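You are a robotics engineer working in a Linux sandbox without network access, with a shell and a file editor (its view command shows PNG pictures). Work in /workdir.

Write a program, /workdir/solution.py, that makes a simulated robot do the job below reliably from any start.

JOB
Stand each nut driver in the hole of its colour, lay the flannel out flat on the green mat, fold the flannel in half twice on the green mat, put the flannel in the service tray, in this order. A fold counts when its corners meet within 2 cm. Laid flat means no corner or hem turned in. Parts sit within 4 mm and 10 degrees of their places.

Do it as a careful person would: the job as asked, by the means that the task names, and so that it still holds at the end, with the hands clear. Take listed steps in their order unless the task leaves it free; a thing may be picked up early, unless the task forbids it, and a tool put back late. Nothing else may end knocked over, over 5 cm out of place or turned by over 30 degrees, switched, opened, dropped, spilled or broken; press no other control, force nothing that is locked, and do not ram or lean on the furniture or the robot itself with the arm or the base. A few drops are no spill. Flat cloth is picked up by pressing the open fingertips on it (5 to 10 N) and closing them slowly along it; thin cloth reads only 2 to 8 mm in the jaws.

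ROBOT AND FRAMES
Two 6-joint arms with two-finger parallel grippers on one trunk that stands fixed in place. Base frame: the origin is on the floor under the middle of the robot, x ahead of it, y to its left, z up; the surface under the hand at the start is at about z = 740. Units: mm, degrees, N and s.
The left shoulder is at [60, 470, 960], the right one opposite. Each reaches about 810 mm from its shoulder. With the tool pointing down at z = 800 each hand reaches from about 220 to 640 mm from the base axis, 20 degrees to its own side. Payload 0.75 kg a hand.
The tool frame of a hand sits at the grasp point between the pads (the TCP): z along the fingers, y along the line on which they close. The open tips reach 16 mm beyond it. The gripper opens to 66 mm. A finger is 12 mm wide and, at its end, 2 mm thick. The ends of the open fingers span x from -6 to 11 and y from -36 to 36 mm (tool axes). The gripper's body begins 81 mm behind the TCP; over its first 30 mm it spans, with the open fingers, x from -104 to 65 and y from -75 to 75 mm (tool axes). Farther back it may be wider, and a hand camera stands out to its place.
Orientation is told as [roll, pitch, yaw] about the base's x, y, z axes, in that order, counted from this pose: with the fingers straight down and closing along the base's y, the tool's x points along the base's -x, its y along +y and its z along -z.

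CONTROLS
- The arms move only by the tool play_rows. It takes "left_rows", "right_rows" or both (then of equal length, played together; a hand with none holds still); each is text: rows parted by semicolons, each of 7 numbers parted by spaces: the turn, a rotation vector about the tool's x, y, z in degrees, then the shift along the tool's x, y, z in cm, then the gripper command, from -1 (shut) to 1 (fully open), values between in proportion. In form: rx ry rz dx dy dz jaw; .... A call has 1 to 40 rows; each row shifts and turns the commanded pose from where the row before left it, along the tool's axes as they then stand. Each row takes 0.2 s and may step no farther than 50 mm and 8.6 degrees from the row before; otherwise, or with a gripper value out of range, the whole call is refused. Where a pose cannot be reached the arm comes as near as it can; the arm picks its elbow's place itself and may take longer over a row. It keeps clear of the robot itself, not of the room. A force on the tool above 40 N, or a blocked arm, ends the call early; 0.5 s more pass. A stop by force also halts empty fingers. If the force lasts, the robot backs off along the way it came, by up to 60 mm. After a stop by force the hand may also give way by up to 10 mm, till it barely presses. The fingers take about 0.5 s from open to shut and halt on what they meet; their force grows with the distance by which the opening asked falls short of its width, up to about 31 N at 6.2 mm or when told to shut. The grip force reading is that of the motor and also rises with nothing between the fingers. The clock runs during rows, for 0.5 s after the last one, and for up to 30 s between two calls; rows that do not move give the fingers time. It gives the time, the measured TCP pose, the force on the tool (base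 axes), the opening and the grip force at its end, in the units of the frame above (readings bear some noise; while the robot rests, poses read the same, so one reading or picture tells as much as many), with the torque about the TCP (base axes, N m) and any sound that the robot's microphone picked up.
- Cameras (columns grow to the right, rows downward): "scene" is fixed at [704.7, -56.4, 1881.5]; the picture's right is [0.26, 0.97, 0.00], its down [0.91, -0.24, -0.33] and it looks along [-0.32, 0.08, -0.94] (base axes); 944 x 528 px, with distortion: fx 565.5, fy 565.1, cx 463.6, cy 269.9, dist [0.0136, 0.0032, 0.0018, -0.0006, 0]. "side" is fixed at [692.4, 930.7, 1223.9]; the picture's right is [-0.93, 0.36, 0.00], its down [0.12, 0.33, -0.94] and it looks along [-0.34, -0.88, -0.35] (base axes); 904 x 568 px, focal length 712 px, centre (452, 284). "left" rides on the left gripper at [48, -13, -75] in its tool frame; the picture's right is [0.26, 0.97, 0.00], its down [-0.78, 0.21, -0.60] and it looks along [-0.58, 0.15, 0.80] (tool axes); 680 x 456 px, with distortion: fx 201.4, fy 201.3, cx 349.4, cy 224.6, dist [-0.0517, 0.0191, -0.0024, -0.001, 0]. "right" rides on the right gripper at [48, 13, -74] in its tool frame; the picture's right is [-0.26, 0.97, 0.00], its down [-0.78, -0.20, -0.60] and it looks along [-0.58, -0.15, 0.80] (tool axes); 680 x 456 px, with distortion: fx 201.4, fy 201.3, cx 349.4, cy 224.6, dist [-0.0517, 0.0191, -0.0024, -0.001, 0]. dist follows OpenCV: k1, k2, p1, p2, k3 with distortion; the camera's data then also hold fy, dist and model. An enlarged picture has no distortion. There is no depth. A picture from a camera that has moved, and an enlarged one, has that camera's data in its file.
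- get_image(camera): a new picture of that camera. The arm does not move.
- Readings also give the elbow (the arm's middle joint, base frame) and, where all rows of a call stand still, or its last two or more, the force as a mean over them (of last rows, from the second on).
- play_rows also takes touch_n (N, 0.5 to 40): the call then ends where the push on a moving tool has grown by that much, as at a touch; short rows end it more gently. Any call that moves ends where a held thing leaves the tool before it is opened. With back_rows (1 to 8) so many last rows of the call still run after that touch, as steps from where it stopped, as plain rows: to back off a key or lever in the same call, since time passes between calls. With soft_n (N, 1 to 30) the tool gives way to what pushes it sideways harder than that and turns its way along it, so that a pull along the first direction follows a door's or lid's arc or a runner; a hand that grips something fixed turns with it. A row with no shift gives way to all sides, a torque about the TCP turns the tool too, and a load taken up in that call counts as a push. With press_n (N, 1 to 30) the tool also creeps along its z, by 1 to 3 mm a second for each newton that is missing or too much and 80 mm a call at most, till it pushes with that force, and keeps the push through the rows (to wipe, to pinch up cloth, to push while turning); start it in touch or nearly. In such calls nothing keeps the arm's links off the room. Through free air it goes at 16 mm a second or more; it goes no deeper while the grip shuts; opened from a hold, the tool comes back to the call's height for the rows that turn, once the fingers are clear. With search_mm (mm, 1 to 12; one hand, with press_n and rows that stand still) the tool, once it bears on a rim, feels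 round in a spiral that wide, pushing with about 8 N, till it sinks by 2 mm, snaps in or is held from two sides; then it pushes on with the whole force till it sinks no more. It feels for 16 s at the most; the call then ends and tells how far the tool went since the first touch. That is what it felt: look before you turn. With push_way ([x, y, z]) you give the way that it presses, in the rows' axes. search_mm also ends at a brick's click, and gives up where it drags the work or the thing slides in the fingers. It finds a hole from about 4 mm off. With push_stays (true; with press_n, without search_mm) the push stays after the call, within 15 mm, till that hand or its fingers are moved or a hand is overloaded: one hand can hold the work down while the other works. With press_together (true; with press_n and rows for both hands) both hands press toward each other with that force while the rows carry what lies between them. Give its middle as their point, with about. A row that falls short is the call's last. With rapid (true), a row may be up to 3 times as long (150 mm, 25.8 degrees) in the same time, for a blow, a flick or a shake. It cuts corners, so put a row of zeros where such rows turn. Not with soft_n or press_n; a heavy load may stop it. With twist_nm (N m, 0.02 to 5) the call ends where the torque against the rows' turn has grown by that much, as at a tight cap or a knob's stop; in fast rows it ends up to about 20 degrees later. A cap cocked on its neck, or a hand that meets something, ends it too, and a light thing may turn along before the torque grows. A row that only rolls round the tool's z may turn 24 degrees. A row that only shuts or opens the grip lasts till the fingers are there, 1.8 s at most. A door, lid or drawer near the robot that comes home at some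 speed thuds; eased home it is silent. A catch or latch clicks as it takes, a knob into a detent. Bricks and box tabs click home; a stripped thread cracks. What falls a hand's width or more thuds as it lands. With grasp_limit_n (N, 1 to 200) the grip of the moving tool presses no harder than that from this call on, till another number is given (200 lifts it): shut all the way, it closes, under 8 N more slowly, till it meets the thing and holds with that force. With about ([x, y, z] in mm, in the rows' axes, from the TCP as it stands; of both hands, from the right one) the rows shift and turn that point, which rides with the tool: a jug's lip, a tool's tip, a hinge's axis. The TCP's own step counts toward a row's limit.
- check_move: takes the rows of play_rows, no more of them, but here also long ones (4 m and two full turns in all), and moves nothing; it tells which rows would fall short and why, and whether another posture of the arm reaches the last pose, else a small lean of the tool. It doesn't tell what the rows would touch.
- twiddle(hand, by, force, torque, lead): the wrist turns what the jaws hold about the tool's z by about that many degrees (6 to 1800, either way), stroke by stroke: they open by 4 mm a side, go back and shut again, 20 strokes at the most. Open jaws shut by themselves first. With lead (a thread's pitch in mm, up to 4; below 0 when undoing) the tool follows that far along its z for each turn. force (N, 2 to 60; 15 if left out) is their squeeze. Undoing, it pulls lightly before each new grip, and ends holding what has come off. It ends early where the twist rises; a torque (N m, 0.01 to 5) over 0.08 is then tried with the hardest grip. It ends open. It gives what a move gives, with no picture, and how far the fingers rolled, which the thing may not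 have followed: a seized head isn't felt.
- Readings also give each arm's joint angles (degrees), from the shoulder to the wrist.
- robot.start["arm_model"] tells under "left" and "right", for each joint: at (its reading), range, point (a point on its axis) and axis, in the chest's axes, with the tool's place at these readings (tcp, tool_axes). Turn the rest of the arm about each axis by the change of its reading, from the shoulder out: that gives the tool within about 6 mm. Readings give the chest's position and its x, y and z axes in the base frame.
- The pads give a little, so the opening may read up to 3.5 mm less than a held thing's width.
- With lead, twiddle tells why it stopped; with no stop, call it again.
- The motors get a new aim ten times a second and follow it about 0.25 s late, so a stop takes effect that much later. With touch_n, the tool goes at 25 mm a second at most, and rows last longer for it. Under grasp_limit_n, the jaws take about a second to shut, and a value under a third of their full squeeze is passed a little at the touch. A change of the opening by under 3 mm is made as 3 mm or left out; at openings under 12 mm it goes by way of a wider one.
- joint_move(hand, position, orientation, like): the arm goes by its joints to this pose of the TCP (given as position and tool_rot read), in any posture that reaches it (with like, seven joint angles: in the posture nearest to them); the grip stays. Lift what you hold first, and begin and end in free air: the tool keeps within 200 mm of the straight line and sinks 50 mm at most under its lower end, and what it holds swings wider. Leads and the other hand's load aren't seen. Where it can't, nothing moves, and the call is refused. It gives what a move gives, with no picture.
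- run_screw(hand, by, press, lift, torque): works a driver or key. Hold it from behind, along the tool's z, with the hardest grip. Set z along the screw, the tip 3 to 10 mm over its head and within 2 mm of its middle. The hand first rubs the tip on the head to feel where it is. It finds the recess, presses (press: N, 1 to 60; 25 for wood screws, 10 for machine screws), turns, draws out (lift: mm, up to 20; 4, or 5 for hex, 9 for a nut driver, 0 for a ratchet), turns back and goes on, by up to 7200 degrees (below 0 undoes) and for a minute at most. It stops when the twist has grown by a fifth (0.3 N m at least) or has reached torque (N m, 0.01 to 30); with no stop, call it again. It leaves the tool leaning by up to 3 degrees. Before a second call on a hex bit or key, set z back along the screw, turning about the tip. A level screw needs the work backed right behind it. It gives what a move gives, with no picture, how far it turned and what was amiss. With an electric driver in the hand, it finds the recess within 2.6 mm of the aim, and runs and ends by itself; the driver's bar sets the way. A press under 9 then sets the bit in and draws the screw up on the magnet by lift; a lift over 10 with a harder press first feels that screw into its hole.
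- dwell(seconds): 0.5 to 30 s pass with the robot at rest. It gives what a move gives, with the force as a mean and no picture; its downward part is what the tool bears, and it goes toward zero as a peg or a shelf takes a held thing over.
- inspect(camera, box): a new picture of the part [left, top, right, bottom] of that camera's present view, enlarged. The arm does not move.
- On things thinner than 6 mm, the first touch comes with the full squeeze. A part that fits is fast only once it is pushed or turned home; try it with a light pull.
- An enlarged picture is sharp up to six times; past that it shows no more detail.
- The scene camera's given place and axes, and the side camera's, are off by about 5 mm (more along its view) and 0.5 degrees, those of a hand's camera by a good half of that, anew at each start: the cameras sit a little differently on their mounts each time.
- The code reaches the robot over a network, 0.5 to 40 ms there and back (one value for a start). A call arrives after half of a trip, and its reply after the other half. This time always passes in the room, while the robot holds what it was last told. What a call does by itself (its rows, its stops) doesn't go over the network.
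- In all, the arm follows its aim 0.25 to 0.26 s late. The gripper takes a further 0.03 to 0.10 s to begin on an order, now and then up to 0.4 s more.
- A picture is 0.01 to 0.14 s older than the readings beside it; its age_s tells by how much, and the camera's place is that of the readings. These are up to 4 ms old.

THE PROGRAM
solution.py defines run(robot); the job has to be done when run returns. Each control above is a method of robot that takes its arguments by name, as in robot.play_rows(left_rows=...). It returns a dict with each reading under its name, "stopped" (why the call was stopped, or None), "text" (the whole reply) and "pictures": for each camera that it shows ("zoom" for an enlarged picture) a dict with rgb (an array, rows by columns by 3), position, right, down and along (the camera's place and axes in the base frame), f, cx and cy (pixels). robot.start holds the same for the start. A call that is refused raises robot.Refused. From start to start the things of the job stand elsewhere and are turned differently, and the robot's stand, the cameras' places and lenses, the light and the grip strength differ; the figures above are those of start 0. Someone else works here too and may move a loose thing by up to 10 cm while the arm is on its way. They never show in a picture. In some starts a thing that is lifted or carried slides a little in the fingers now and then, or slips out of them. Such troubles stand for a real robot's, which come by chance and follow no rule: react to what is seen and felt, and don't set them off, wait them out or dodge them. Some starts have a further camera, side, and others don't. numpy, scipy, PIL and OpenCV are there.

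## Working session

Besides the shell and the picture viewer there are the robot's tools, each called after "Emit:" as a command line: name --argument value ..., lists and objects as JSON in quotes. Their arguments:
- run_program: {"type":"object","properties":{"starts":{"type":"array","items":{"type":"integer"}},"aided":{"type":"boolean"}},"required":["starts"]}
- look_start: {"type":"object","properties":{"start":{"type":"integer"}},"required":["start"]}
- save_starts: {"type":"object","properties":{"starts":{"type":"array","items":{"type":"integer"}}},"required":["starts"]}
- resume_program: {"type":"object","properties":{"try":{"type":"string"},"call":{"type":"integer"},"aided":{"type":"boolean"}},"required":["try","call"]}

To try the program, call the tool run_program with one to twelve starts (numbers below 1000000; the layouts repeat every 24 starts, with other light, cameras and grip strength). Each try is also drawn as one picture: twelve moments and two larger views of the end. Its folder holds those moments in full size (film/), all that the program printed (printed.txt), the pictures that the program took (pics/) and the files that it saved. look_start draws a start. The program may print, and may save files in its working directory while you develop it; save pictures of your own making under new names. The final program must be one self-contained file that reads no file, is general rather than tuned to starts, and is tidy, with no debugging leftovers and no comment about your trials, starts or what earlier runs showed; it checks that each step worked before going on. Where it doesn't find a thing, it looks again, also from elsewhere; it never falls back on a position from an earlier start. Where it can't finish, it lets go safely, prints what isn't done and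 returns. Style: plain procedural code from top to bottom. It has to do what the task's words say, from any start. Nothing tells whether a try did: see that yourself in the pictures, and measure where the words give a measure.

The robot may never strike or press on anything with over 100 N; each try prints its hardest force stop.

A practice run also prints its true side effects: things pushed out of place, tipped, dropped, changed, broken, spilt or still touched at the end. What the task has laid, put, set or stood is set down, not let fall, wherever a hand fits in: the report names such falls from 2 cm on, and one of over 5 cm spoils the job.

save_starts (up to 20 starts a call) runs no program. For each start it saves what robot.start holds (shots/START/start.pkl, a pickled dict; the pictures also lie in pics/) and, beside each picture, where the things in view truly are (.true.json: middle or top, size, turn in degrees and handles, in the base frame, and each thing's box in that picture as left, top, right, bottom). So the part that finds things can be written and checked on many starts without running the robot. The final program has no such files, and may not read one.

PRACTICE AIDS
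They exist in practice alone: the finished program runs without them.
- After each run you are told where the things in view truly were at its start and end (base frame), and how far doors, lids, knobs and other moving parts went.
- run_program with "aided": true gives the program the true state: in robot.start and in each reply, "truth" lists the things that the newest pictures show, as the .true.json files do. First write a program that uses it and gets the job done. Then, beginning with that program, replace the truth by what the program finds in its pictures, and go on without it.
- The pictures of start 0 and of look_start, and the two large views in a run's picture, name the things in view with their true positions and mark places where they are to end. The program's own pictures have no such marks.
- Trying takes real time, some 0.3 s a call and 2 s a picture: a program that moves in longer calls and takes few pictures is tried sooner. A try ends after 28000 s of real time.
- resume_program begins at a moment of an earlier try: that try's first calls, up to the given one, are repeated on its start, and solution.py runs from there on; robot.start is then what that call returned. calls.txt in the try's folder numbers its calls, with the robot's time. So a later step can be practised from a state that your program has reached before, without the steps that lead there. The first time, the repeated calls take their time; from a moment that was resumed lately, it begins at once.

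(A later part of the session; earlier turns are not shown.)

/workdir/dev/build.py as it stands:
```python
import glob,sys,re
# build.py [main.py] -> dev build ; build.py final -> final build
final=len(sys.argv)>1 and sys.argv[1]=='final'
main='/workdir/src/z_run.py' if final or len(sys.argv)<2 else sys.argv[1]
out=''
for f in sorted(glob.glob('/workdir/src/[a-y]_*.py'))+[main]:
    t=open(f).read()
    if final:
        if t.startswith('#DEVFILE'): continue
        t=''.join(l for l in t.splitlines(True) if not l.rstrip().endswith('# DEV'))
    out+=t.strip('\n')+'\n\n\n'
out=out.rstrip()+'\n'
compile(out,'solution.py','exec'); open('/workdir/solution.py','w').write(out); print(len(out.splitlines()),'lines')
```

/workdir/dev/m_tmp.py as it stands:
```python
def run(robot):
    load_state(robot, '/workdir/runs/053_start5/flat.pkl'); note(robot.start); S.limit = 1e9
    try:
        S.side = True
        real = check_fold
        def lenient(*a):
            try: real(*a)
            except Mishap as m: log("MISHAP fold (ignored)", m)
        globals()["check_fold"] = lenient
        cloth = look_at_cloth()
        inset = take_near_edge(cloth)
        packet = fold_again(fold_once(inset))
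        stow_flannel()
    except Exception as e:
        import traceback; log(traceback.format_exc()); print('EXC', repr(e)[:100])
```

```bash
cd /workdir && cat src/l_folding.py src/h_cloth_sight.py
```

```text
# ---------------------------------------------------------------- the first fold, with both hands

STRIP_DEPTH = 166.0  # of the flannel folded once


def take_near_edge(cloth):
    """Take the edge that faces the robot by both its ends, the hands facing each other; returns how far from the corners."""
    for _ in range(4):
        near_left, near_right, far_right, far_left = four_corners(cloth)
        way = heading(far_left + far_right - near_left - near_right)
        for inset in (24.0, 18.0, 12.0):
            edges = [near_left, near_right] + np.array([[inset], [-inset]]) * unit(near_right - near_left)
            plans = [plan_sweep(hand, edge, way, way + turn) for hand, edge, turn in zip(HANDS, edges, (-90, 90))]
            if all(plans):
                return sweep(plans, cloth) and inset
        cloth = slide_flat(cloth, from_frame(S.mat, [max(-196, 250 - S.mat[0]), 231]) - near_left)
    raise Trouble("the near edge of the flannel is out of reach")


def far_edge(way):
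    """The left and the right corner of the edge that lies farthest along a heading, and the distance between them."""
    cloth = cloth_on_table()
    describe(cloth)  # DEV
    if cloth is None:
        raise Mishap("the flannel is not to be seen")
    corners = np.array([outermost(cloth, way + side) for side in (45, -45)])
    return corners, length(corners[1] - corners[0])


def draw_near(inset):
    """Raise the held edge over the near side of the mat till the far edge is in reach; returns that edge."""
    held = np.array([aimed_at(hand)[0][:2] for hand in HANDS])
    wanted, side = near_limit() + STRIP_DEPTH - 8, min(to_frame(S.mat, held[0])[1], 185.0)
    reached = lambda tilt: low_pose("left", [from_frame(S.mat, [wanted - FLAP + 9, side])], S.mat[2] - 90,
                                    S.mat[2] + 180, tilt, TABLE_Z + 20)
    while side < 220 - inset and not reached(5):
        side += 4
    while wanted > -74 and not reached(-10):
        wanted -= 4
    ends = from_frame(S.mat, [max(-205, 205 - S.mat[0]), side] - np.array([[0, 0], [0, length(held[1] - held[0])]]))
    height = STRIP_DEPTH - 26
    lead_edge(dict(zip(HANDS, (held + ends) / 2)), S.mat[2], 0.6 * height, 0)
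    for _ in range(4):
        lead_edge(dict(zip(HANDS, ends)), S.mat[2], height, 0)
        corners, size = far_edge(S.mat[2])
        if abs(size - LONG_SIDE) > 22:
            raise Mishap("the far edge of the flannel is not to be seen")
        beyond = to_frame(S.mat, corners)[:, 0].min() - wanted
        log("beyond", beyond, height)  # DEV
        if beyond < 10:
            break
        height += beyond
    return corners, size


def lay_over(inset):
    """Lead the held edge over to the far one, let go, and stroke its corners out."""
    span, (corners, size) = span_of(aimed_at), draw_near(inset)

    def lead(short, height, tilt):
        way = heading(corners[1] - corners[0]) + 90
        ends = corners.mean(0) + np.array([[-span], [span]]) / 2 * direction(way - 90) - (FLAP + short) * direction(way)
        lead_edge(dict(zip(HANDS, ends)), way, height, tilt)
        return way

    seen, seen_size = far_edge(lead(135, 143, 0))
    log("far edge", seen - corners, size, seen_size)  # DEV
    if abs(seen_size - size) < 6:
        corners = seen
    for station in ((90, 110, 0), (42, 66, 10), (10, 30, 20)):
        lead(*station)
    settle(HANDS, 2.5)
    way = lead(0, 19, 20)
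    gaps("lowered", way, 1)  # DEV
    leave_edge()
    gaps("released", way, 1)  # DEV
    for corner, side in zip(corners[::-1], (90, -90)):
        comb(corner + 24 * direction(way + side) - 72 * direction(way), way, 2)
    gaps("combed", way, 1)  # DEV


def depths_of(cloth, way):
    """Near both ends of the edge that lies farthest along a heading, how far it is back to the fold."""
    lanes, steps = np.linspace(0.08, 0.92, 22), np.arange(-30.0, 270.0)
    left, right = (outermost(cloth, way + side) for side in (45, -45))
    starts, back = left + lanes[:, None] * (right - left), -direction(way)
    depths = np.sum(value_at(cloth, cloth.mask, starts[:, None] + steps[:, None] * back), 1)
    eye = camera_at("scene")["position"]
    depths -= 5 * np.abs((eye[:2] - starts) @ back - depths) / (eye[2] - TABLE_Z)
    log("DEPTHS", depths.round().astype(int))  # DEV
    return np.polyval(np.polyfit(lanes, depths, 1), [0.08, 0.92])


def check_fold(cloth, way, size, depth):
    """The outline has this size, and the stripes their places, only where the corners meet."""
    corners = np.array([outermost(cloth, way + side) for side in DIAGONALS])
    sides, depths = sides_of(corners), depths_of(cloth, way)
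    log("FOLDED?", sides, depths, sides_of(oblong(cloth))[:2], "share %.3f" % cloth.share)  # DEV
    stray = stray_stripes(cloth, way + 90 * (size > depth))
    if len(stray) or np.abs(depths - depth).max() > 10 or np.abs(sides - [size, depth] * 2).max() > 20:
        raise Mishap("the corners of a fold do not meet")


def fold_once(inset):
    """Lay the held near edge on the far one, and pat the corners and the fold flat; returns how the flannel then lies."""
    lay_over(inset)
    strip = slide_on_to_mat(look_at_cloth(), STRIP_DEPTH)
    way = squareness(strip)
    for side in (45, -45):
        pat_corner(strip, way + side, 2)
    pat(oblong(strip)[1] + 10 * direction(way) + np.outer([196, 165, 130, 100, 75, 50, 28, 10], direction(way + 90)), 2)
    strip = look_at_cloth()
    gaps("patted", way, 1); corner_snaps(strip, way); save_state("fold1")  # DEV
    check_fold(strip, squareness(strip), LONG_SIDE, STRIP_DEPTH)
    return strip


# ---------------------------------------------------------------- the second fold, with the right hand
# Taken up from the mat, layers slide on each other. They are held fast only where they jut out, so that
# a finger gets under them: over the table's right edge, and over the tray's wall.

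PACKET_LENGTH = 194.0  # of the flannel folded twice
TABLE_EDGE, OVERHANG = -253.0, 31.0  # in the mat's y
GRIP_LANE = 86.0  # how far from the first fold the end of the strip is held
# The way of the held end: the share of the distance, the height, and by how much the fingertips trail.
FOLD_COURSE = ((0.01, 14, -30), (0.05, 26, 15), (0.13, 34, 50), (0.35, 42, 35), (0.7, 46, 5), (0.97, 46, -10), (1.0, 22, -15))


def slide_to_edge(cloth, lane):
    """Slide the folded flannel till its right end juts out over the table's edge.

    That end droops, so its place is reckoned from the other one. Returns how the flannel lies, and both ends of a lane along it.
    """
    size = sides_of(oblong(cloth))[0]
    for _ in range(5):
        way = squareness(cloth) - 90
        left = oblong(cloth)[0] + lane * direction(way + 90)
        right = left + size * direction(way)
        x, y = to_frame(S.mat, right)
        log("EDGE", size, x, y, wrap(way + 90 - S.mat[2]))  # DEV
        if abs(y - TABLE_EDGE + OVERHANG) < 8 and near_limit() - 15 < x - lane < -30:
            return cloth, left, right
        shift = from_frame(S.mat, [np.clip(x - lane, near_limit(), -50) + lane, TABLE_EDGE - OVERHANG]) - right
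        along = np.arange(85, size - 60, 10)[::1 if shift @ direction(way) > 0 else -1, None]
        slide(cloth, right + (STRIP_DEPTH / 2 - lane) * direction(way + 90) - along * direction(way), shift, wrap(S.mat[2] - 90 - way))
        cloth = look_at_cloth()
    raise Mishap("the flannel could not be slid to the table's edge")


def take_jutting_end(hand, cloth, spot, way, heights, tilt):
    """Bring a fingertip up to a spot under an end that juts out along a heading, and shut the other finger on it."""
    axes = tipped(tool_axes(S.mat[2] + wrap(way + 90 - S.mat[2], 180)), way + 180, tilt)
    toe = lambda opening: TIP + [0, -np.sign(axes[2, 1]) * opening / 2, 0]
    before = spot + 55 * direction(way)
    options = [q for q in postures(hand, above_mat(before, heights[0]), axes, toe(FULLY_OPEN), 1) if q[4] > 0]
    if not options:
        raise Trouble("the folded flannel is out of reach")
    travel(hand, options[0], FULLY_OPEN, TABLE_Z + 130)
    settle([hand], 2.0, toe(FULLY_OPEN))
    if not lies_as_before(cloth):
        return False
    move(hand, above_mat(spot, heights[0]), axes, toe(FULLY_OPEN), step=10)
    move(hand, above_mat(spot, heights[1]), axes, toe(FULLY_OPEN), step=7)
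    tipsnap([hand], 60)  # DEV
    openings, path = np.r_[np.linspace(FULLY_OPEN, 16, 7), 0, 0, 0], [S.goal[hand]]
    for opening in openings:
        path.append(solve_near(hand, above_mat(spot, heights[1] + 6 - opening / 11), axes, path[-1], toe(opening)))
    follow({hand: path[1:]}, openings)
    log("HELD fold", width(hand), S.last[hand + "_grasp_force"]); tipsnap([hand], 60)  # DEV
    if holds_cloth(hand):
        return True
    set_opening([hand], FULLY_OPEN)
    move(hand, above_mat(before, heights[1] - 10), axes, toe(FULLY_OPEN), step=12)
    return False


def take_at_edge(cloth, lane, low):
    """With the right hand, take the right end of the folded flannel at the table's edge.

    Returns the place of the fingertips, and where they have to go for that end to lie on the left one.
    """
    for _ in range(4):
        cloth, left, right = slide_to_edge(cloth, lane)
        way, bite = heading(right - left), TABLE_EDGE - 5 - to_frame(S.mat, right)[1]
        save_state("edge%d" % S.count)  # DEV
        if take_jutting_end("right", cloth, right - bite * direction(way), way, (low, 0), 62):
            return aimed_at("right")[0][:2], left + (bite + 3) * direction(way)
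        cloth = look_at_cloth()
        cloth = slide_flat(cloth, 70 * direction(S.mat[2] + 90)) if to_frame(S.mat, cloth.outline)[:, 1].min() < TABLE_EDGE else cloth
    raise Mishap("the end of the folded flannel could not be taken")


def fold_again(strip):
    """Turn the right end of the strip over and lay it on the left one; returns how the flannel then lies."""
    start, end = take_at_edge(strip, GRIP_LANE, -42)
    way = heading(end - start)
    for share, height, tilt in FOLD_COURSE:
        lead_edge({"right": start + share * (end - start)}, way, height, tilt, 0, 66.0 * share)
    settle(["right"], 2.0)
    gaps("lowered", way); zsnap(square_round(end, 130, TABLE_Z + 10))  # DEV
    openings = np.arange(10.0, 61.0, 10.0)
    shifts = openings[:, None] * at_height(1.1 * direction(way), 0.13)
    follow({"right": [line("right", S.goal["right"], aimed_at("right")[0] + shift)[-1] for shift in shifts]}, openings)
    draw_off({"right": 50 * UP}, 12)
    for _ in range(3):
        packet = look_at_cloth()
        gaps("released", way); topsnap(packet.middle, 130)  # DEV
        corner, stray = oblong(packet)[3], stray_stripes(packet, squareness(packet) + 90)
        if not len(stray):
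            break
        tip = stray[np.argmax(length(stray - corner))]
        comb(tip + 22 * unit(tip - corner), heading(corner - tip), 4)
    comb(corner - 76 * direction(way - 40), way - 40, 4)
    gaps("combed", way)  # DEV
    pat_corner(packet, way - 45, 4)
    packet = look_at_cloth()
    gaps("patted", way); topsnap(packet.middle, 130); zsnap(square_round(packet.middle, 110, TABLE_Z)); save_state("fold2")  # DEV
    check_fold(packet, squareness(packet) + 90, STRIP_DEPTH, PACKET_LENGTH)
    return packet


def fold_flannel():
    """Lay the flannel flat and fold it twice; where a fold goes wrong, begin afresh."""
    inset = None
    for _ in range(12):
        cloth = spread_flannel(bool(inset))
        save_state("flat")  # DEV
        inset = take_near_edge(cloth)
        try:
            if inset:
                return fold_again(fold_once(inset))
        except Mishap as mishap:
            log("MISHAP fold", mishap)  # DEV
            put_down()
    raise Trouble("the folds did not meet")


# ---------------------------------------------------------------- seeing the flannel

LONG_SIDE, SHORT_SIDE, HEM, STRIPE_PITCH, CLOTH_CELL = 392.0, 335.0, 17.0, 90.0, 1.5
DIAGONALS = (135, 225, 315, 45)  # toward the near left, near right, far right and far left corner


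def cloth_in(camera, centre, half, z):
    """The flannel in a top view: its mask, its outline and where its red stripes are, or None."""
    view, places, valid = top_view(camera, centre, half, z, CLOTH_CELL)
    warmth = (view[..., 0] - view[..., 2]) / (view.sum(-1) + 20)
    on_mat = within(S.mat, (-MAT_HALF, MAT_HALF), places, -4)
    in_tray = within(S.tray, TRAY_OUTSIDE, places, 12)
    yellow = (view[..., 1] - view[..., 2]) / (view.sum(-1) + 20)
    sure = valid & (warmth > 0.18) & (yellow > 0.15)
    if sure.sum() < 500:
        return None
    usual, usual_yellow = np.median(warmth[sure]), np.median(yellow[sure])
    stripes = (warmth > 0.9 * usual) & (tint(view)[..., 0] > np.median(tint(view)[sure, 0]) + 0.28)
    mask = np.where(on_mat, warmth > 0.45 * usual, (yellow > 0.68 * usual_yellow) & (warmth > 0.7 * usual)
                    | stripes & ~in_tray) & valid
    mask = cv2.morphologyEx(mask.astype(np.uint8), cv2.MORPH_OPEN, np.ones((3, 3), np.uint8))
    mask = cv2.morphologyEx(mask, cv2.MORPH_CLOSE, cv2.getStructuringElement(cv2.MORPH_ELLIPSE, (7, 7)))
    contour = max(cv2.findContours(mask, cv2.RETR_EXTERNAL, cv2.CHAIN_APPROX_NONE)[0], key=cv2.contourArea, default=None)
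    if contour is None or cv2.contourArea(contour) * CLOTH_CELL ** 2 < 6000:
        return None
    mask = cv2.drawContours(np.zeros_like(mask), [contour], 0, 1, -1)
    outline = ndimage.gaussian_filter1d(places[contour[:, 0, 1], contour[:, 0, 0]], 1.0, 0, mode="wrap")
    ground = (mask == 0) & ((view[..., 1] > 1.12 * view[..., 0]) | (warmth > 0.06) & ~on_mat)
    cloth = SimpleNamespace(view=view, ground=ground, centre=centre, origin=places[0, 0], mask=mask.astype(np.float32), outline=evenly(outline, 2.0),
                            depth=cv2.distanceTransform(mask, cv2.DIST_L2, 5) * CLOTH_CELL - CLOTH_CELL / 2,
                            stripes=(stripes & (mask > 0)).astype(np.float32),
                            share=mask.sum() * CLOTH_CELL ** 2 / (LONG_SIDE * SHORT_SIDE), middle=places[mask > 0].mean(0))
    cloth.corners = sharp_corners(cloth)
    return cloth


def value_at(cloth, layer, places):
    places = np.asarray(places, float)
    cells = ((places[..., :2] - cloth.origin) / CLOTH_CELL)[..., ::-1]
    return sample(layer, cells.reshape(-1, 1, 2)).reshape(places.shape[:-1])


def evenly(outline, step):
    """A closed outline with its points evenly spaced, going anticlockwise."""
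    closed = np.vstack([outline, outline[:1]])
    if np.sum(closed[:-1, 0] * closed[1:, 1] - closed[1:, 0] * closed[:-1, 1]) < 0:
        closed = closed[::-1]
    run = np.r_[0, np.cumsum(length(np.diff(closed, axis=0)))]
    return np.stack([np.interp(np.arange(0, run[-1], step), run, closed[:, i]) for i in (0, 1)], -1)


def sharp_corners(cloth):
    """The points of the outline that jut out, each matched with the looks of a true corner."""
    outline = cloth.outline
    ahead, behind = (unit(np.roll(outline, shift, 0) - outline) for shift in (-12, 12))
    angles = np.degrees(np.arctan2(ahead[:, 0] * behind[:, 1] - ahead[:, 1] * behind[:, 0], np.sum(ahead * behind, 1))) % 360
    peaks = np.flatnonzero((angles == ndimage.minimum_filter1d(angles, 17, mode="wrap")) & (angles < 145))
    return [match_corner(cloth, outline[i], heading(ahead[i]) + angles[i] / 2, angles[i]) for i in peaks]


def match_corner(cloth, place, inward, angle):
    """Fit two square edges, with a stripe beside the short one; `long` is the long one's heading."""
    steps = np.arange(4.0, 35.0, 5.0)
    row = lambda offset: np.stack([np.full(len(steps), offset), steps], -1)
    inside, outside = (np.vstack([row(offset), row(offset)[:, ::-1]]) for offset in (3.0, -3.0))
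    places = place + np.stack(np.mgrid[-6:7:1.5, -6:7:1.5], -1).reshape(-1, 1, 2)
    best = SimpleNamespace(place=place, inward=inward, angle=angle, long=inward, likeness=0.0)
    for turn in np.arange(-20, 21, 4):
        for side in (-1, 1):
            axes = np.array([direction(inward + turn + 45 * side), direction(inward + turn - 45 * side)])
            seen = lambda layer, points: value_at(cloth, layer, places + points @ axes).mean(1)
            stripe = np.max([seen(cloth.stripes, row(offset)) for offset in HEM + np.array([-3, 0, 3])], 0)
            likeness = (seen(cloth.mask, inside) * (1 - seen(cloth.mask, outside))) ** 2 * (0.3 + 0.7 * stripe)
            if likeness.max() > max(best.likeness, 0.2):
                fitted = places[likeness > likeness.max() - 0.02, 0].mean(0)
                best = SimpleNamespace(place=fitted, inward=inward + turn, angle=angle, long=inward + turn + 45 * side,
                                       likeness=likeness.max())
    return best


def near_grips(cloth):
    """For each hand, the outermost spot where the side that faces the robot runs straight across the stripes."""
    slopes = np.gradient(ndimage.gaussian_filter(cloth.stripes, 1.5))
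    along = S.mat[2] - 90 + wrap(np.angle(np.sum((slopes[0] + 1j * slopes[1]) ** 2), True) / 2 - S.mat[2] + 90, 180)
    chords = np.roll(cloth.outline, -7, 0) - cloth.outline
    before, after = np.roll(unit(chords), 7, 0), unit(chords)
    local = to_frame(np.array([0, 0, along]), cloth.outline)
    allowed = np.full(len(local), 24.0)
    for corner in cloth.corners:
        if corner.likeness > 0.6 and abs(wrap(corner.long - along, 180)) < 40:
            allowed[length(cloth.outline - corner.place) < 24] = 42.0
    straight = np.minimum(before @ direction(along), after @ direction(along)) > np.cos(np.radians(allowed))
    if abs(wrap(along - S.mat[2] + 90)) > 40 or straight.sum() < 80:
        return {}
    spots = np.flatnonzero(straight & (np.abs(local[:, 1] - np.median(local[straight, 1])) < 20 + allowed))
    grips = {}
    for hand, sign, inset in zip(HANDS, (-1, 1), (4, 7)):
        i = (spots[np.argmax(sign * local[spots, 0])] - sign * inset) % len(local)
        inner = cloth.outline[(i - 18 * sign) % len(local)]
        beyond = np.max(sign * (local[local[:, 1] < local[i, 1] + 70, 0] - local[i, 0]))
        grips[hand] = SimpleNamespace(place=cloth.outline[i], index=i, beyond=beyond,
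                                      inward=wrap(heading(sign * (cloth.outline[i] - inner)) + 90))
    return grips


def side_is_straight(cloth, grips):
    """Whether the flannel lies broad, and its outline runs fairly straight from one grip to the other."""
    left, right = grips["left"], grips["right"]
    arc = np.roll(cloth.outline, -left.index, 0)[:(right.index - left.index) % len(cloth.outline) + 1]
    chord = right.place - left.place
    return cloth.share > 0.42 and length(chord) > 235 and np.abs((arc - left.place) @ across(unit(chord))).max() < 28


def sides_of(corners):
    return length(np.roll(corners, -1, 0) - corners)


def outermost(cloth, way):
    """The corner of the outline that lies farthest along a heading."""
    place = cloth.outline[np.argmax(cloth.outline @ direction(way))]
    seen = min(cloth.corners, key=lambda corner: length(corner.place - place), default=None)
    return seen.place if seen and seen.likeness > 0.6 and length(seen.place - place) < 6 else place


def squareness(cloth):
    """The heading nearest to the mat's along which the sides of an oblong outline run."""
    sides = np.roll(cloth.outline, -10, 0) - cloth.outline
    return S.mat[2] + np.angle(np.sum(np.exp(4j * (np.arctan2(sides[:, 1], sides[:, 0]) - np.radians(S.mat[2])))), True) / 4


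def four_corners(cloth):
    """The corners of an outline, anticlockwise from the one nearest the mat's near left."""
    return np.array([outermost(cloth, squareness(cloth) + way) for way in DIAGONALS])


def oblong(cloth):
    """The same corners, but of the oblong that fits the sides best."""
    frame = np.array([0, 0, squareness(cloth)])
    local = to_frame(frame, cloth.outline)
    runs = unit(np.roll(local, -5, 0) - np.roll(local, 5, 0)) @ direction(np.array([270, 0, 90, 180]))
    near, right, far, left = (np.median(local[run > 0.9 * run.max(), i % 2]) for i, run in enumerate(runs.T))
    return from_frame(frame, [[near, left], [near, right], [far, right], [far, left]])


def stray_stripes(cloth, way):
    """Where stripes lie that belong to a corner turned back, with the striped hem farthest along a heading."""
    places = cloth.origin + CLOTH_CELL * np.argwhere(cloth.stripes * cloth.depth > 4)
    from_hem = np.max(oblong(cloth) @ direction(way)) - places @ direction(way)
    stray = places[np.abs(wrap(from_hem - HEM, STRIPE_PITCH)) > 21]
    log("STRAY", len(stray))  # DEV
    return stray if len(stray) > 20 else stray[:0]


def unevenness(cloth):
    """Below 1 where the flannel lies with a long edge toward the robot, and no corner or hem turned in."""
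    corners = four_corners(cloth)
    lack = np.tile([LONG_SIDE, SHORT_SIDE], 2) - sides_of(corners)
    dent = max(cv2.pointPolygonTest(corners.astype(np.float32), tuple(point), True) for point in cloth.outline)
    likeness = [max((each.likeness for each in cloth.corners if length(each.place - corner) < 10), default=0) for corner in corners]
    log("flat?", lack, "dent %.1f" % dent, np.array(likeness) * 10, "share %.3f" % cloth.share, to_frame(S.mat, corners).astype(int).tolist())  # DEV
    return max(lack.max() / 16, dent / 14, (1 - cloth.share) / 0.025, (1 - min(likeness)) / 0.55)


def cloth_on_table(middle=None):
    """The flannel as seen from above, in a field round the mat or round another middle."""
    middle = S.mat[:2] if middle is None else middle
    return cloth_in(take_close_up("scene", mat_corners(90) + at_height(middle - S.mat[:2], 0)), middle, MAT_HALF + 130, TABLE_Z + 3)


def look_at_cloth(hands=HANDS, middle=None):
    """Move these hands out of the way and look at the flannel from above."""
    park(hands, mat_corners(10) if middle is None else np.vstack([mat_corners(10), tray_corners()]))
    cloth = cloth_on_table(middle)
    describe(cloth)  # DEV
    if time.time() - T0 > S.cap: raise Trouble('time')  # DEV
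    if cloth is None:
        raise Trouble("the flannel is not to be seen")
    return cloth


def lies_as_before(cloth):
    """Whether no part of the flannel has come on to ground that was bare."""
    now = cloth_on_table(cloth.centre)
    bare = ndimage.binary_erosion(cloth.ground, iterations=5)
    if now is not None and np.sum(now.mask[bare]) * CLOTH_CELL ** 2 >= 1500: log("MOVED", np.sum(now.mask[bare]) * CLOTH_CELL ** 2)  # DEV
    return now is not None and np.sum(now.mask[bare]) * CLOTH_CELL ** 2 < 1500
```

```bash
cd /workdir && cat src/k_spreading.py src/i_hanging_sight.py; grep -n "^TRAY\|^MAT\|^RAIL\|^FLAP\|^TIP\|^TCP\|^TABLE" src/*.py
```

```text
# ---------------------------------------------------------------- spreading the flannel
# Hung from a corner, the flannel has a stretch of its far hem level, next to the far end of a long edge.
# Stretched between these two, it hangs flat, with the other long edge free.

HANGING_Z = 1390.0
FLAP = 36.0  # how far a held edge lies beyond the fingertips when it is put down
HANG = SHORT_SIDE - FLAP  # from the fingertips down to the free edge, held by a long edge


def take_corner(cloth, useless):
    """With the right hand, pinch the flannel where it looks most like a true corner, but not near a useless place."""
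    failed = []
    for _ in range(5):
        plans = []
        for corner in cloth.corners + [SimpleNamespace(place=cloth.middle, likeness=-0.5)]:
            plan = plan_pinch("right", cloth, corner.place, failed)
            if plan:
                worth = corner.likeness + length(corner.place - cloth.middle) / 800 - plan.cost / 100
                plans.append((worth - (useless is not None and length(plan.spot - useless) < 110), plan))
        if not plans:
            break
        log("take worth %.2f cost %.0f" % (max(w for w, _ in plans), max(plans, key=lambda rated: rated[0])[1].cost))  # DEV
        plan = max(plans, key=lambda rated: rated[0])[1]
        if pinch(plan, cloth, 75.0 if cloth.share < 0.35 else 35.0):
            return
        let_go(["right"])
        cloth, failed = look_at_cloth(), failed + [plan.yaw]
    raise Mishap("the right hand could not pinch the flannel")


def hanging_spot():
    """A spot well inside the mat over which both hands can work."""
    local = np.stack(np.mgrid[-110:1:10, -110:201:10], -1).reshape(-1, 2)
    spots = from_frame(S.mat, local)
    return spots[np.argmin(distance_from("right", spots) + 3 * (distance_from("left", spots) - 720).clip(0)
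                           + 2 * (330 - spots[:, 0]).clip(0) + (local - [-20, 0]) ** 2 @ [0.01, 0.004])]


def pointing(hand, place, lean, twist):
    """The posture at a place with the fingers leaning away from the shoulder, or None."""
    options = postures(hand, place, tool_axes(bearing(hand, place), lean) @ about_z(-twist), TIP, 1)
    return next((q for q in options if abs(q[3]) < 90 and q[2] > 28), None)


def roll_to(hand, angle):
    """Turn the wrist's last joint, and let the flannel come to rest."""
    q = np.r_[S.goal[hand][:5], angle]
    carry({hand: list(np.linspace(S.goal[hand], q, int(abs(angle - S.goal[hand][5]) / 8) + 2)) + [q] * 4})


def sight_hem(stands, steepest):
    """Look from both stands of the left hand for the best spot on a level hem; None unless it is seen twice."""
    top, cameras, found = now_at("right")[0], [take_picture("left")], None
    facing = bearing("left", top)
    for _ in range(4):
        stands.reverse()
        follow({"left": line("left", S.goal["left"], *tool_pose("left", stands[0], TIP), step=20) + [stands[0]]})
        cameras.append(take_picture("left"))
        spots = [spot for spot in hem_spots(sorted(cameras[-2:], key=lambda camera: camera["position"][2]), top, facing)
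                 if spot.slope < steepest and abs(spot.slant) < 35 and spot.contrast > 0.4 and 285 < spot.depth < 395]
        before, found = found, min(spots, key=lambda spot: spot.depth + spot.slope + 0.2 * abs(spot.slant), default=None)
        if found is None:
            return None
        log("hem", found.place, "depth %.0f slope %.0f slant %.0f contrast %.1f" % (found.depth, found.slope, found.slant, found.contrast))  # DEV
        if before and min(length(spot.place - before.place) for spot in spots) < 5:
            return found
    return None


def grip_hem(spot):
    """From below, get the left hand's fingers round a hanging hem and shut them; returns whether they hold it."""
    forward = at_height(direction(bearing("left", spot.place)), 0)
    options = (pointing("left", spot.place + 8 * (forward + UP), lean, 90) for lean in range(135, 109, -5))
    q = next((q for q in options if q is not None), None)
    if q is None:
        return False
    place, axes = tool_pose("left", q, TIP)
    before = line("left", q, place - 65 * axes[:, 2])[-1]
    follow({"left": swing("left", S.goal["left"], before)}, 44.0)
    settle(["left"], 2.0)
    move("left", place, axes, step=14)
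    set_opening(["left"], 0.0, 3)
    move("left", place - 45 * forward, step=14)
    log("HELD hem", holds_cloth("left"), width("left"), "lean %.0f" % np.degrees(np.arccos(-axes[2, 2]))); snap(); take_picture("left")  # DEV
    return holds_cloth("left")


def catch_hem():
    """Hang the flannel from the right hand and turn it till the left hand can take its level hem."""
    spot = hanging_spot()
    top, facing = at_height(spot, HANGING_Z), bearing("left", spot)
    roll = 160.0 * np.sign(S.goal["right"][5])
    glide([{"right": above_mat(aimed_at("right")[0], 200)}, {"right": top}], {"right": bearing("right", spot) - 0.9 * roll})
    stands = [pointing("left", at_height(spot - 200 * direction(facing), HANGING_Z - depth), 97, 0) for depth in (400, 350)]
    travel("left", stands[0], FULLY_OPEN, 930)
    settle(["left"], 4.0)
    for turn, share in enumerate(np.r_[1:-1.1:-0.25, -0.6:1.1:0.4]):
        roll_to("right", share * roll)
        hem = sight_hem(stands, 12 if turn < 9 else 22)
        if hem and grip_hem(hem):
            return True
        if hem:
            move("left", aimed_at("left")[0] - at_height(50 * direction(facing), 30), opening=FULLY_OPEN)
            follow({"left": swing("left", S.goal["left"], stands[0])})
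    snap()  # DEV
    return False


def trail_out():
    """Draw the flannel that hangs from the right hand along the mat, so that its lowest corner lies bare; returns where it lets go."""
    park(["left"], mat_corners(10))
    start, end = from_frame(S.mat, [[-20, 130], [-40, -170]])
    start = end + unit(start - end) * min(300, 300 - (distance_from("right", start) - 640))
    glide([{"right": above_mat(start, 500)}, {"right": above_mat(0.8 * start + 0.2 * end, 420)}, {"right": above_mat(end, 130)}])
    let_go(["right"])
    return end


def farthest_left(height, side):
    """How far along the mat the left hand can carry the flannel at a height."""
    xs = np.arange(-200.0, 241.0, 4.0)
    reached = distance_from("left", from_frame(S.mat, np.c_[xs, np.full(len(xs), side)])) < reach_at("left", height)
    return xs[reached].max(initial=xs[0])


def home_side():
    """How far left on the mat the flannel is to lie: the more so, the farther the mat is from the left shoulder."""
    return np.interp(distance_from("left", S.mat), [720, 860], [196, 222])


def near_limit():
    """How near the robot an edge may lie on the mat and still be taken."""
    return max(-188.0, 238 - S.mat[0])


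def lay_away(span, side, height=HANG + 16):
    """Lay the flannel that hangs roughly by a long edge down away from the robot, so that its free edge lies nearest."""
    start = max(230 - S.mat[0], -205)
    while farthest_left(110, side) < start + 225:
        side += 5
    run = min(290.0, farthest_left(110, side) - start)
    station = lambda x, height: abreast(from_frame(S.mat, [start + x, side]), span, height)
    glide([station(10, height + 40), station(0, height)])
    set_opening(HANDS, 0.0, 4)
    glide([station(200, height - 100)], step=36)
    glide([station(run, 110)], step=18)
    let_go(HANDS)


def open_up(cloth, useless):
    """Get a long edge of the flannel to lie on the near side of the mat; failing that, returns where the useless grip lies."""
    take_corner(cloth, useless)
    if not catch_hem():
        return trail_out()
    end = abreast(from_frame(S.mat, [-100, home_side() - 35]), 290, 390)
    halfway = {hand: (aimed_at(hand)[0] + end[hand]) / 2 for hand in HANDS}
    halfway["right"] += 60 * unit(halfway["right"] - halfway["left"])
    glide([halfway, end])
    span = stretch() - 6
    lay_away(span, home_side() - 18 + min(span - 382, 0), HANG)
    return None


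def plan_hem_grip(hand, grip):
    on_mat = to_frame(S.mat, grip.place)[0] > 9 - MAT_HALF[0]
    return on_mat and plan_sweep(hand, grip.place, grip.inward, facing(hand, grip.place, grip.inward + 90))


def take_near_side(cloth):
    """Slide the ends of the near side to where the hands can take them, and take them; returns the grips and their plans."""
    for _ in range(6):
        grips = near_grips(cloth)
        if not grips:
            break
        plans = [plan_hem_grip(hand, grips[hand]) for hand in HANDS]
        if all(plans) and sweep(plans, cloth):
            return grips, plans
        if not all(plans):
            hand = HANDS[bool(plans[0])]
            place = to_frame(S.mat, grips[hand].place)
            goal = [max(280 - S.mat[0], -175), home_side() - grips[hand].beyond if hand == "left" else place[1]]
            inward = unit(cloth.middle - grips[hand].place)
            slide(cloth, grips[hand].place + np.arange(40, 200, 5)[:, None] * inward, from_frame(S.mat, goal) - grips[hand].place)
        cloth = look_at_cloth()
    raise Mishap("the near side of the flannel is out of reach")


def lift_edge(cloth):
    """Take the near side by its ends and stretch it in the air along the mat; returns the span, and where the left hand is."""
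    grips, plans = take_near_side(cloth)
    side = home_side() - grips["left"].beyond
    hang_up(from_frame(S.mat, [-90, side]), HANG + 62, {plan.hand: S.mat[2] + plan.yaw - plan.inward for plan in plans})
    return stretch(), side


def lay_out(span, side):
    """Lay the flannel that hangs by a long edge flat toward the robot, till that edge falls open over the table's."""
    station = lambda x, height: abreast(from_frame(S.mat, [x, side]), span, height)
    run = HANG + 45
    far = min(near_limit() - 50 + FLAP + run, farthest_left(HANG + 25, side))
    near = max(far - run, 212 - S.mat[0])
    log("LAY OUT far %.0f near %.0f short %.0f" % (far, near, near - far + run))  # DEV
    glide([station(far, HANG + 44)])
    settle(HANDS, 5.0)
    glide([station(far - 5, HANG + 18), station(far - 45, HANG - 14)], step=18)
    glide([station(near + 55, 62)], step=18)
    lead_edge(station(near, 0), S.mat[2] + 180, 19, 0)
    leave_edge()


def shift_on_to_mat(cloth, depth):
    """The least shift that brings the flannel wholly on to the mat. Its near edge may hang over the table's."""
    corners = to_frame(S.mat, four_corners(cloth))
    if corners[:2, 0].min() < -MAT_HALF[0] - 12:
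        corners[:2, 0] = corners[2:, 0] - depth
    low, high = np.array([near_limit(), 3 - MAT_HALF[1]]), MAT_HALF - 3
    return about_z(S.mat[2])[:2, :2] @ np.clip(0, low - corners.min(0), high - corners.max(0))


def slide_flat(cloth, shift):
    """Slide the flannel from as near its leading side as a hand reaches; returns how it then lies."""
    slide(cloth, cloth.middle + np.arange(130, -1, -10)[:, None] * unit(shift), shift)
    return look_at_cloth()


def slide_on_to_mat(cloth, depth):
    """Slide the flannel that lies flat and this deep wholly on to the mat; returns how it then lies."""
    for _ in range(3):
        shift = shift_on_to_mat(cloth, depth)
        if length(shift) < 6:
            break
        cloth = slide_flat(cloth, shift + 5 * unit(shift))
    return cloth


def smooth_out(cloth):
    """Slide the flannel that has been laid out on to the mat, and flatten its corners; returns how it then lies."""
    cloth = slide_on_to_mat(cloth, SHORT_SIDE)
    if cloth.share > 0.93 and unevenness(cloth) > 0.7:
        for corner, way in zip(oblong(cloth), squareness(cloth) + np.array(DIAGONALS)):
            lack = (corner - outermost(cloth, way)) @ direction(way)
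            log("corner lack %.0f" % lack)  # DEV
            if 10 < lack < 38:
                comb(corner - (2 * lack + 18) * direction(way), way, 1)
        cloth = look_at_cloth()
    if 0.7 < unevenness(cloth) < 1.8:
        for way in DIAGONALS[:2]:
            pat_corner(cloth, S.mat[2] + way, 1)
        cloth = look_at_cloth()
    return cloth


def spread_flannel(folded):
    """Get the flannel flat on the mat, a long edge toward the robot; returns how it lies."""
    laid_out, layings, useless = False, 0, None
    for _ in range(30):
        cloth = look_at_cloth()
        save_state("round%d" % S.count)  # DEV
        if laid_out and cloth.share > 0.7 or unevenness(cloth) < 1.8:
            cloth = smooth_out(cloth)
            if unevenness(cloth) < 1 and length(shift_on_to_mat(cloth, SHORT_SIDE)) < 10:
                return cloth
        try:
            grips = near_grips(cloth)
            log("GRIPS", [(g.place, int(g.inward), int(g.beyond)) for g in grips.values()], grips and side_is_straight(cloth, grips))  # DEV
            if layings < 5 and not folded and grips and side_is_straight(cloth, grips):
                # A hem that is turned under comes out only when it hangs free, so the edges take turns.
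                laid_out = not laid_out and length(grips["left"].place - grips["right"].place) > LONG_SIDE - 77
                layings += 1
                log("DO", "lay_out" if laid_out else "lay_away")  # DEV
                (lay_out if laid_out else lay_away)(*lift_edge(cloth))
            else:
                laid_out, layings, folded = False, 0, False
                log("DO open_up")  # DEV
                useless = open_up(cloth, useless)
        except Mishap as mishap:
            log("MISHAP", mishap)  # DEV
            laid_out = False
            put_down()
    raise Trouble("the flannel could not be laid flat")




# ---------------------------------------------------------------- seeing the hanging flannel

def upright_view(camera, top, facing):
    """The picture laid on an upright plane under a place: colours and places, indexed by depth and width."""
    depths, widths = np.arange(210.0, 470.0), np.arange(-130.0, 130.0)
    places = top - depths[:, None, None] * UP + widths[:, None] * at_height(direction(facing - 90), 0)
    return cv2.GaussianBlur(sample(camera["rgb"].astype(np.float32), project(camera, places)), (0, 0), 1.5, sigmaY=0.8), places


def level_stripes(view):
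    """Each red stripe that runs across a view between yellow cloth, as its row in every column or nan."""
    red, green, blue = np.moveaxis(view, -1, 0)
    hue = (green - blue) / np.maximum(red - blue, 0.3 * red + 3)
    beside = np.minimum(np.roll(hue, 9, 0), np.roll(hue, -9, 0))
    ridge = (beside - hue) * (beside > 0.5) * (red > blue + 8)
    labels, count = ndimage.label(ridge > 0.16)
    stripes = []
    for label in range(1, count + 1):
        weights = (ridge - 0.15) * (labels == label)
        thickness = (weights > 0).sum(0)
        rows = np.arange(len(view)) @ weights / (weights.sum(0) + 1e-9)
        rows[(thickness < 3) | (thickness > 14)] = np.nan
        if np.isfinite(rows).sum() >= 22:
            stripes.append(rows)
    return stripes


def hem_contrast(view, rows):
    """How sharply the picture changes a hem's width below a stripe, in each column."""
    below = np.nan_to_num(rows)[:, None] + np.arange(8, 42)
    levels = np.log(sample(view, np.stack([np.broadcast_to(np.arange(len(rows))[:, None], below.shape), below], -1)) + 8)
    return np.abs(levels[:, 5:] - levels[:, :-5]).max((1, 2))


def crossing(origins, rays):
    """The points nearest to pairs of sight lines."""
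    gap, cosine = origins[1] - origins[0], np.sum(rays[0] * rays[1], -1)
    return origins[0] + rays[0] * ((rays[0] @ gap - cosine * (rays[1] @ gap)) / (1 - cosine ** 2))[:, None]


def hem_spots(cameras, top, facing):
    """Spots on the stripe of a hem that hangs level before two cameras, one above the other."""
    views, places = zip(*(upright_view(camera, top, facing) for camera in cameras))
    eyes, others, spots = [camera["position"] for camera in cameras], level_stripes(views[1]), []
    for rows in level_stripes(views[0]):
        curves = []
        for other in others:
            shared = np.flatnonzero(np.isfinite(rows + other))
            overlap = len(shared) / np.sum(np.isfinite(rows) | np.isfinite(other))
            if len(shared) >= 22 and overlap > 0.4:
                rays = [unit(places[0][0, shared] - found[shared, None] * UP - eye) for found, eye in zip((rows, other), eyes)]
                curve = ndimage.gaussian_filter1d(crossing(eyes, rays), 2.0, 0, mode="nearest")
                if np.median(length((curve - top)[:, :2])) < 125:
                    curves.append((overlap, shared, curve))
        if curves:
            _, shared, curve = max(curves, key=lambda match: match[0])
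            contrast = hem_contrast(views[0], rows)[shared]
            for i in range(10, len(curve) - 10, 3):
                around = slice(max(0, i - 16), i + 17)
                way = unit(curve[around][-3:].mean(0) - curve[around][:3].mean(0))
                spots.append(SimpleNamespace(place=curve[i], depth=length(curve[i] - top), contrast=np.median(contrast[around]),
                                             slope=abs(np.degrees(np.arcsin(way @ unit(curve[i] - top)))),
                                             slant=wrap(heading(way) - facing + 90), margin=min(i, len(curve) - i)))
    return spots
src/a_geometry.py:26:TIP = np.array([5.0, 0.0, 16.0])  # between the fingertips, in the tool's axes
src/a_geometry.py:30:TABLE_Z = 740.0
src/a_geometry.py:31:MAT_HALF = np.array([200.0, 235.0])
src/a_geometry.py:32:RAIL_Z, TRAY_FLOOR_Z = 798.0, 746.0
src/a_geometry.py:33:TRAY_OUTSIDE = ((-267.0, -165.0), (25.0, 165.0))
src/a_geometry.py:34:TRAY_INSIDE = ((-259.0, -157.0), (-25.0, 157.0))
src/a_geometry.py:118:TCP = np.zeros(3)
src/c_landmarks.py:4:MAT_SIDES = np.array([[1.0, 0.0], [0.0, 1.0], [-1.0, 0.0], [0.0, -1.0]])
src/e_survey.py:4:MAT_VIEWS = ((330, -14, 900, 45, 0), (500, -8, 960, -50, 20), (420, 4, 890, -65, 0),
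src/e_survey.py:6:RAIL_VIEWS = ((-110, -70, 930, 25, 5), (-70, 0, 900, -10, 15), (-110, 70, 930, -35, 5))
src/k_spreading.py:6:FLAP = 36.0  # how far a held edge lies beyond the fingertips when it is put down
src/l_folding.py:123:TABLE_EDGE, OVERHANG = -253.0, 31.0  # in the mat's y
src/m_stowing.py:4:TRAY_LANE = -160.0  # in the tray's x: where the hand keeps clear of the nut drivers
```

```bash
cd /workdir && cat dev/sl.sh dev/fl.sh dev/mk.sh dev/res.py; grep -c "FAR FROM" runs/105_start*/log.txt; grep -B2 -A2 "FAR FROM" runs/105_start*/log.txt | cut -c1-330 | head -70
```

```text
#!/bin/bash
# sl.sh RUNNO starts... : short spreading log
r=$1; shift
for s in "$@"; do echo "== $s"; awk '/STATE after1/{f=1} f' /workdir/runs/${r}_start$s/log.txt | grep -a "^DO\|^MISHAP\|^SPAN\|HELD hem False\|^slide\|STATE round\|STATE f\|^flat.*share \(0.9\|1\)\|short$\|passed its\|^MOVED\|Error\|^Mishap\|^Trouble\|^LAY OUT\|MISSED\|CLOSE STOP" | sed 's/STATE round\([0-9]*\) t \([0-9]*\).*/#\1@\2/; s/^DO //; s/\(SPAN [0-9]*\).*/\1/; s/^\[ *[0-9]* *\([0-9]*\).*fell short/short@\1/; s/^\[ *[0-9]* *\([0-9]*\).*passed its.*/FORCE@\1/; s/^ *TEXT.*//; s/array//; s/^LAY OUT flung \(.\).*short/\1/; s/^slide \(\[[^]]*\]\).*/slide\1/; s/\(share [0-9.]*\).*/\1/; s/\([0-9]\)\.[0-9]\?\([] ]\)/\1\2/g; s/  */ /g; s/^flat? //; s/share //; s/dent /d/' | uniq | cut -c1-70 | tr '\n' ';'; echo; done
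#!/bin/bash
# fl.sh RUNNO starts... : short fold and stow log
r=$1; shift
for s in "$@"; do echo "== $s"; grep -a "^GAPS\|^FOLDED\|^EDGE\|^PACKET\|^far edge\|^MISHAP fold\|^MISHAP stow\|CLOSE STOP\|^HELD fold\|^slide\|passed its\|short$\|^MOVED\|Error\|^Trouble\|^STATE flat\|^STATE after\|FAR FROM\|SWEEP MISS\|^wall end" /workdir/runs/${r}_start$s/log.txt | sed 's/^\[ *[0-9]* *\([0-9]*\).*fell short/short@\1/; s/^\[ *[0-9]* *\([0-9]*\).*passed its.*/FORCE@\1/; s/^ *TEXT.*//; s/array//g; s/np.float64//g; s/\(\.[0-9]\)[0-9]*/\1/g; s/  */ /g' | cut -c1-130; done
#!/bin/bash
# mk.sh RUN STATE 'python body' : build a resume main
cd /workdir; python3 dev/res.py $1 $2
{ echo "def run(robot):"; echo "    load_state(robot, '/workdir/runs/$1/$2.pkl'); note(robot.start); S.limit = 1e9"; echo "    try:"; echo "$3" | sed 's/^/        /'; echo "    except Exception as e:"; echo "        import traceback; log(traceback.format_exc()); print('EXC', repr(e)[:100])"; } > dev/m_tmp.py
python3 dev/build.py dev/m_tmp.py
#!/usr/bin/env python3
# res.py RUN STATE -> call number
import sys,re,pickle
run,st=sys.argv[1:3]
t=[l.split()[-1] for l in open(f'/workdir/runs/{run}/log.txt') if l.startswith('STATE '+st+' ')][-1]
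print(t,[l.split()[0] for l in open(f'/workdir/runs/{run}/calls.txt') if re.match(r'\d+ '+re.escape(t)+' s',l)])
runs/105_start101/log.txt:1
runs/105_start103/log.txt:0
runs/105_start104/log.txt:0
runs/105_start106/log.txt:0
runs/105_start107/log.txt:3
runs/105_start108/log.txt:1
runs/105_start109/log.txt:0
runs/105_start110/log.txt:1
runs/105_start111/log.txt:0
runs/105_start114/log.txt:1
runs/105_start116/log.txt:1
runs/105_start117/log.txt:0
runs/105_start101/log.txt-GRIP [('left', -97, 24, array([477.1,   7.4]), array([509. ,  -8. , 742.2]), 3.0), ('right', 82, 0, array([ 439.3, -341.2]), array([ 467.7, -341.7,  741.8]), 2.3)]
runs/105_start101/log.txt-[ 763  498.7] n5  | l [501.3  -1.6 753.5] e[ -7.7   6.4 -26.7] q[-42  57  60 -25  40  74] F[11 -9 -5] w2.8 g8 | r [ 462.1 -343.5  769.2] e[ -5.6  -1.7 -10.6] q[ 19  26 112  -3  31 -63] F[ 2  0 -4] w2.3 g27 
runs/105_start101/log.txt:FAR FROM COMMAND
runs/105_start101/log.txt-[ 766  499.4] n0 {'joints': 1} | l [501.2  -1.4 753.1] e[-0.1  0.2 -0.4] q[-42  57  61 -25  40  74] F[ 8 -5 -4] w2.8 g9 
runs/105_start101/log.txt-[ 768  500.2] n0 {'joints': 1} | r [ 462.1 -342.3  769.4] e[0.  1.2 0.2] q[ 19  26 112  -3  31 -64] F[-2  0 -3] w2.3 g27 
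--
runs/105_start107/log.txt-GRIP [('left', -94, 20, array([ 306. , -120.5]), array([ 332.2, -135.9,  741.3]), 2.7), ('right', 85, 0, array([ 295.8, -460.8]), array([ 319.4, -464.4,  740.5]), 2.3)]
runs/105_start107/log.txt-[2420 1145.2] n5  | l [ 327.7 -128.5  754. ] e[ -4.6   7.4 -25.3] q[-65  58  55  -6  40  40] F[ 2 -6 -5] w2.7 g13 | r [ 321.  -464.2  781.4] e[1.5 0.3 2.8] q[  3   4 147  -3  22 -86] F[ 0  2 -6] w2.0 g33 
runs/105_start107/log.txt:FAR FROM COMMAND
runs/105_start107/log.txt-[2422 1145.9] n0 {'joints': 1} | l [ 328.1 -128.1  754.1] e[0.4 0.3 0.1] q[-65  58  55  -6  40  40] F[-1  4 -2] w2.7 g13 
runs/105_start107/log.txt-[2424 1146.7] n0 {'joints': 1} | r [ 323.4 -463.7  785.3] e[2.4 0.5 4. ] q[  3   3 146  -2  22 -87] F[ 1  1 -4] w2.0 g33 
--
runs/105_start107/log.txt-GRIP [('left', -89, 24, array([ 301.7, -140.9]), array([ 324.8, -154.3,  741.4]), 2.3), ('right', -85, 0, array([ 319.8, -486.4]), array([ 342.7, -484.1,  740.6]), 2.3)]
runs/105_start107/log.txt-[2542 1216.7] n5  | l [ 321.  -148.6  757.3] e[ -3.8   5.7 -22.1] q[-66  61  50  -5  41  33] F[  6 -15  -4] w2.3 g33 | r [ 346.6 -484.6  782.2] e[ 4.  -0.5  3.6] q[ -5   7 141   4  24  70] F[ 0  0 -6] w2.3 g33 
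runs/105_start107/log.txt:FAR FROM COMMAND
runs/105_start107/log.txt-[2543 1217.5] n0 {'joints': 1} | l [ 320.7 -147.7  757.2] e[-0.3  0.9 -0.1] q[-66  61  50  -5  42  33] F[ 2 -1 -2] w2.3 g33 
runs/105_start107/log.txt-[2546 1218.2] n0 {'joints': 1} | r [ 351.7 -485.4  786.9] e[ 5.1 -0.8  4.7] q[ -5   6 140   4  25  70] F[-1 -1 -6] w2.3 g33 
--
runs/105_start107/log.txt-GRIP [('left', -95, 28, array([ 321.3, -133.9]), array([ 345.4, -151.6,  741.6]), 2.3), ('right', -88, 0, array([ 309.4, -480.1]), array([ 333.1, -479.7,  740.5]), 2.7)]
runs/105_start107/log.txt-[2636 1270.9] n5  | l [ 339.1 -142.6  749.8] e[ -6.3   8.8 -29.8] q[-63  61  52 -16  38  52] F[  8 -14  -6] w2.3 g32 | r [ 336.8 -480.4  781.9] e[ 3.6 -0.7  3.4] q[ -4   5 144   1  22  78] F[-1  0 -5] w2.7 g12 
runs/105_start107/log.txt:FAR FROM COMMAND
runs/105_start107/log.txt-[2638 1271.7] n0 {'joints': 1} | l [ 338.  -141.   748.5] e[-1.1  1.6 -1.3] q[-63  61  52 -16  38  52] F[ 6 -9 -3] w2.3 g33 
runs/105_start107/log.txt-[2640 1272.5] n0 {'joints': 1} | r [ 341.3 -481.1  786.6] e[ 4.6 -0.7  4.7] q[ -4   5 143   1  23  78] F[ 0  0 -5] w2.7 g12 
--
runs/105_start108/log.txt-[1564  894.7] n11 {'press_n': 3.0} | l [ 402.8 -145.1  746.8] e[ -7.1 -16.7  -5.9] q[-67  64  55  57  25 -71] F[-3  2  9] w65.7 g0 
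runs/105_start108/log.txt-[1569  896.0] n4  | l [ 406.2 -129.9  760.3] e[  3.4  15.2 -31.5] q[-66  60  62  59  23 -73] F[  4 -10  -7] w65.4 g0 
runs/105_start108/log.txt:FAR FROM COMMAND
runs/105_start108/log.txt-[1571  896.8] n0 {'joints': 1} | l [ 406.2 -129.4  759.9] e[ 0.   0.4 -0.4] q[-66  60  62  59  24 -73] F[ 2 -3 -1] w65.4 g0 
runs/105_start108/log.txt-GAPS2 combed [-1, 2, 15] [14, 4, 1] [1, -1, 2] 3d 21 xy 15
--
runs/105_start110/log.txt-      TEXT right joints allow a turn about the tool's z of: [200.0, -60.0]
runs/105_start110/log.txt-[ 529  417.4] n6  | r [293.8  98.9 771.7] e[-16.1 -10.3 -33.4] q[67 44 85  5  9 -8] F[ 5 10 -6] w65.8 g0 
runs/105_start110/log.txt:FAR FROM COMMAND
runs/105_start110/log.txt-[ 530  418.7] n4  | r [293.4 101.  917.1] e[-0.5  2.1  2.1] q[67 30 81  3 28 -6] F[ 0 -1 -3] w65.8 g0 
runs/105_start110/log.txt-[ 531  419.5] n0 {'joints': 1} | r [293.2 100.4 916.8] e[-0.7  1.5  1.8] q[67 30 80  3 29 -6] F[-3 -6 -2] w65.8 g0 
--
runs/105_start114/log.txt-GRIP [('left', -85, 28, array([ 337.2, -132.4]), array([ 366.1, -141.5,  741.5]), 2.6), ('right', -85, 0, array([ 376.2, -476.9]), array([ 404. , -473.5,  742.1]), 2.4)]
runs/105_start114/log.txt-[ 961  518.3] n5  | l [ 360.3 -132.   751.2] e[ -5.8   9.5 -28.4] q[-62  60  55  -7  37  31] F[  6 -11  -5] w2.6 g10 | r [ 399.6 -474.5  773.4] e[-4.4 -0.9 -6.7] q[  0  14 132  -3  22  82] F[ 2  0 -5] w2.4 g27 
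runs/105_start114/log.txt:FAR FROM COMMAND
runs/105_start114/log.txt-[ 963  519.0] n0 {'joints': 1} | l [ 360.6 -131.5  751.1] e[ 0.3  0.5 -0.1] q[-62  60  55  -7  37  30] F[ 6 -9 -3] w2.6 g10 
runs/105_start114/log.txt-[ 966  519.8] n0 {'joints': 1} | r [ 399.3 -474.3  774.3] e[-0.4  0.2  0.9] q[  0  14 132  -3  23  82] F[-1  1 -4] w2.4 g27 
--
runs/105_start116/log.txt-GRIP [('left', -92, 16, array([ 296. , -109.1]), array([ 321.1, -122. ,  740.8]), 2.5), ('right', 92, 0, array([ 297.4, -384.9]), array([ 319.3, -383.3,  742. ]), 2.1)]
runs/105_start116/log.txt-[1579  757.0] n5  | l [ 317.5 -112.   753.6] e[ -3.6  10.  -25.2] q[-66  57  56  -1  47  29] F[ 0 -2 -5] w2.5 g13 | r [ 322.8 -382.9  782.6] e[3.4 0.4 2.6] q[ 20   6 143  -3  24 -64] F[-2  0 -6] w2.1 g33 
runs/105_start116/log.txt:FAR FROM COMMAND
runs/105_start116/log.txt-[1582  757.7] n0 {'joints': 1} | l [ 318.6 -111.2  753.6] e[ 1.1  0.7 -0. ] q[-66  57  56  -1  47  29] F[ 0  0 -2] w2.5 g13 
runs/105_start116/log.txt-[1587  758.5] n0 {'joints': 1} | r [ 325.1 -380.8  786. ] e[2.4 2.1 3.4] q[ 20   6 142  -3  24 -64] F[-2  2 -5] w2.1 g33 
```

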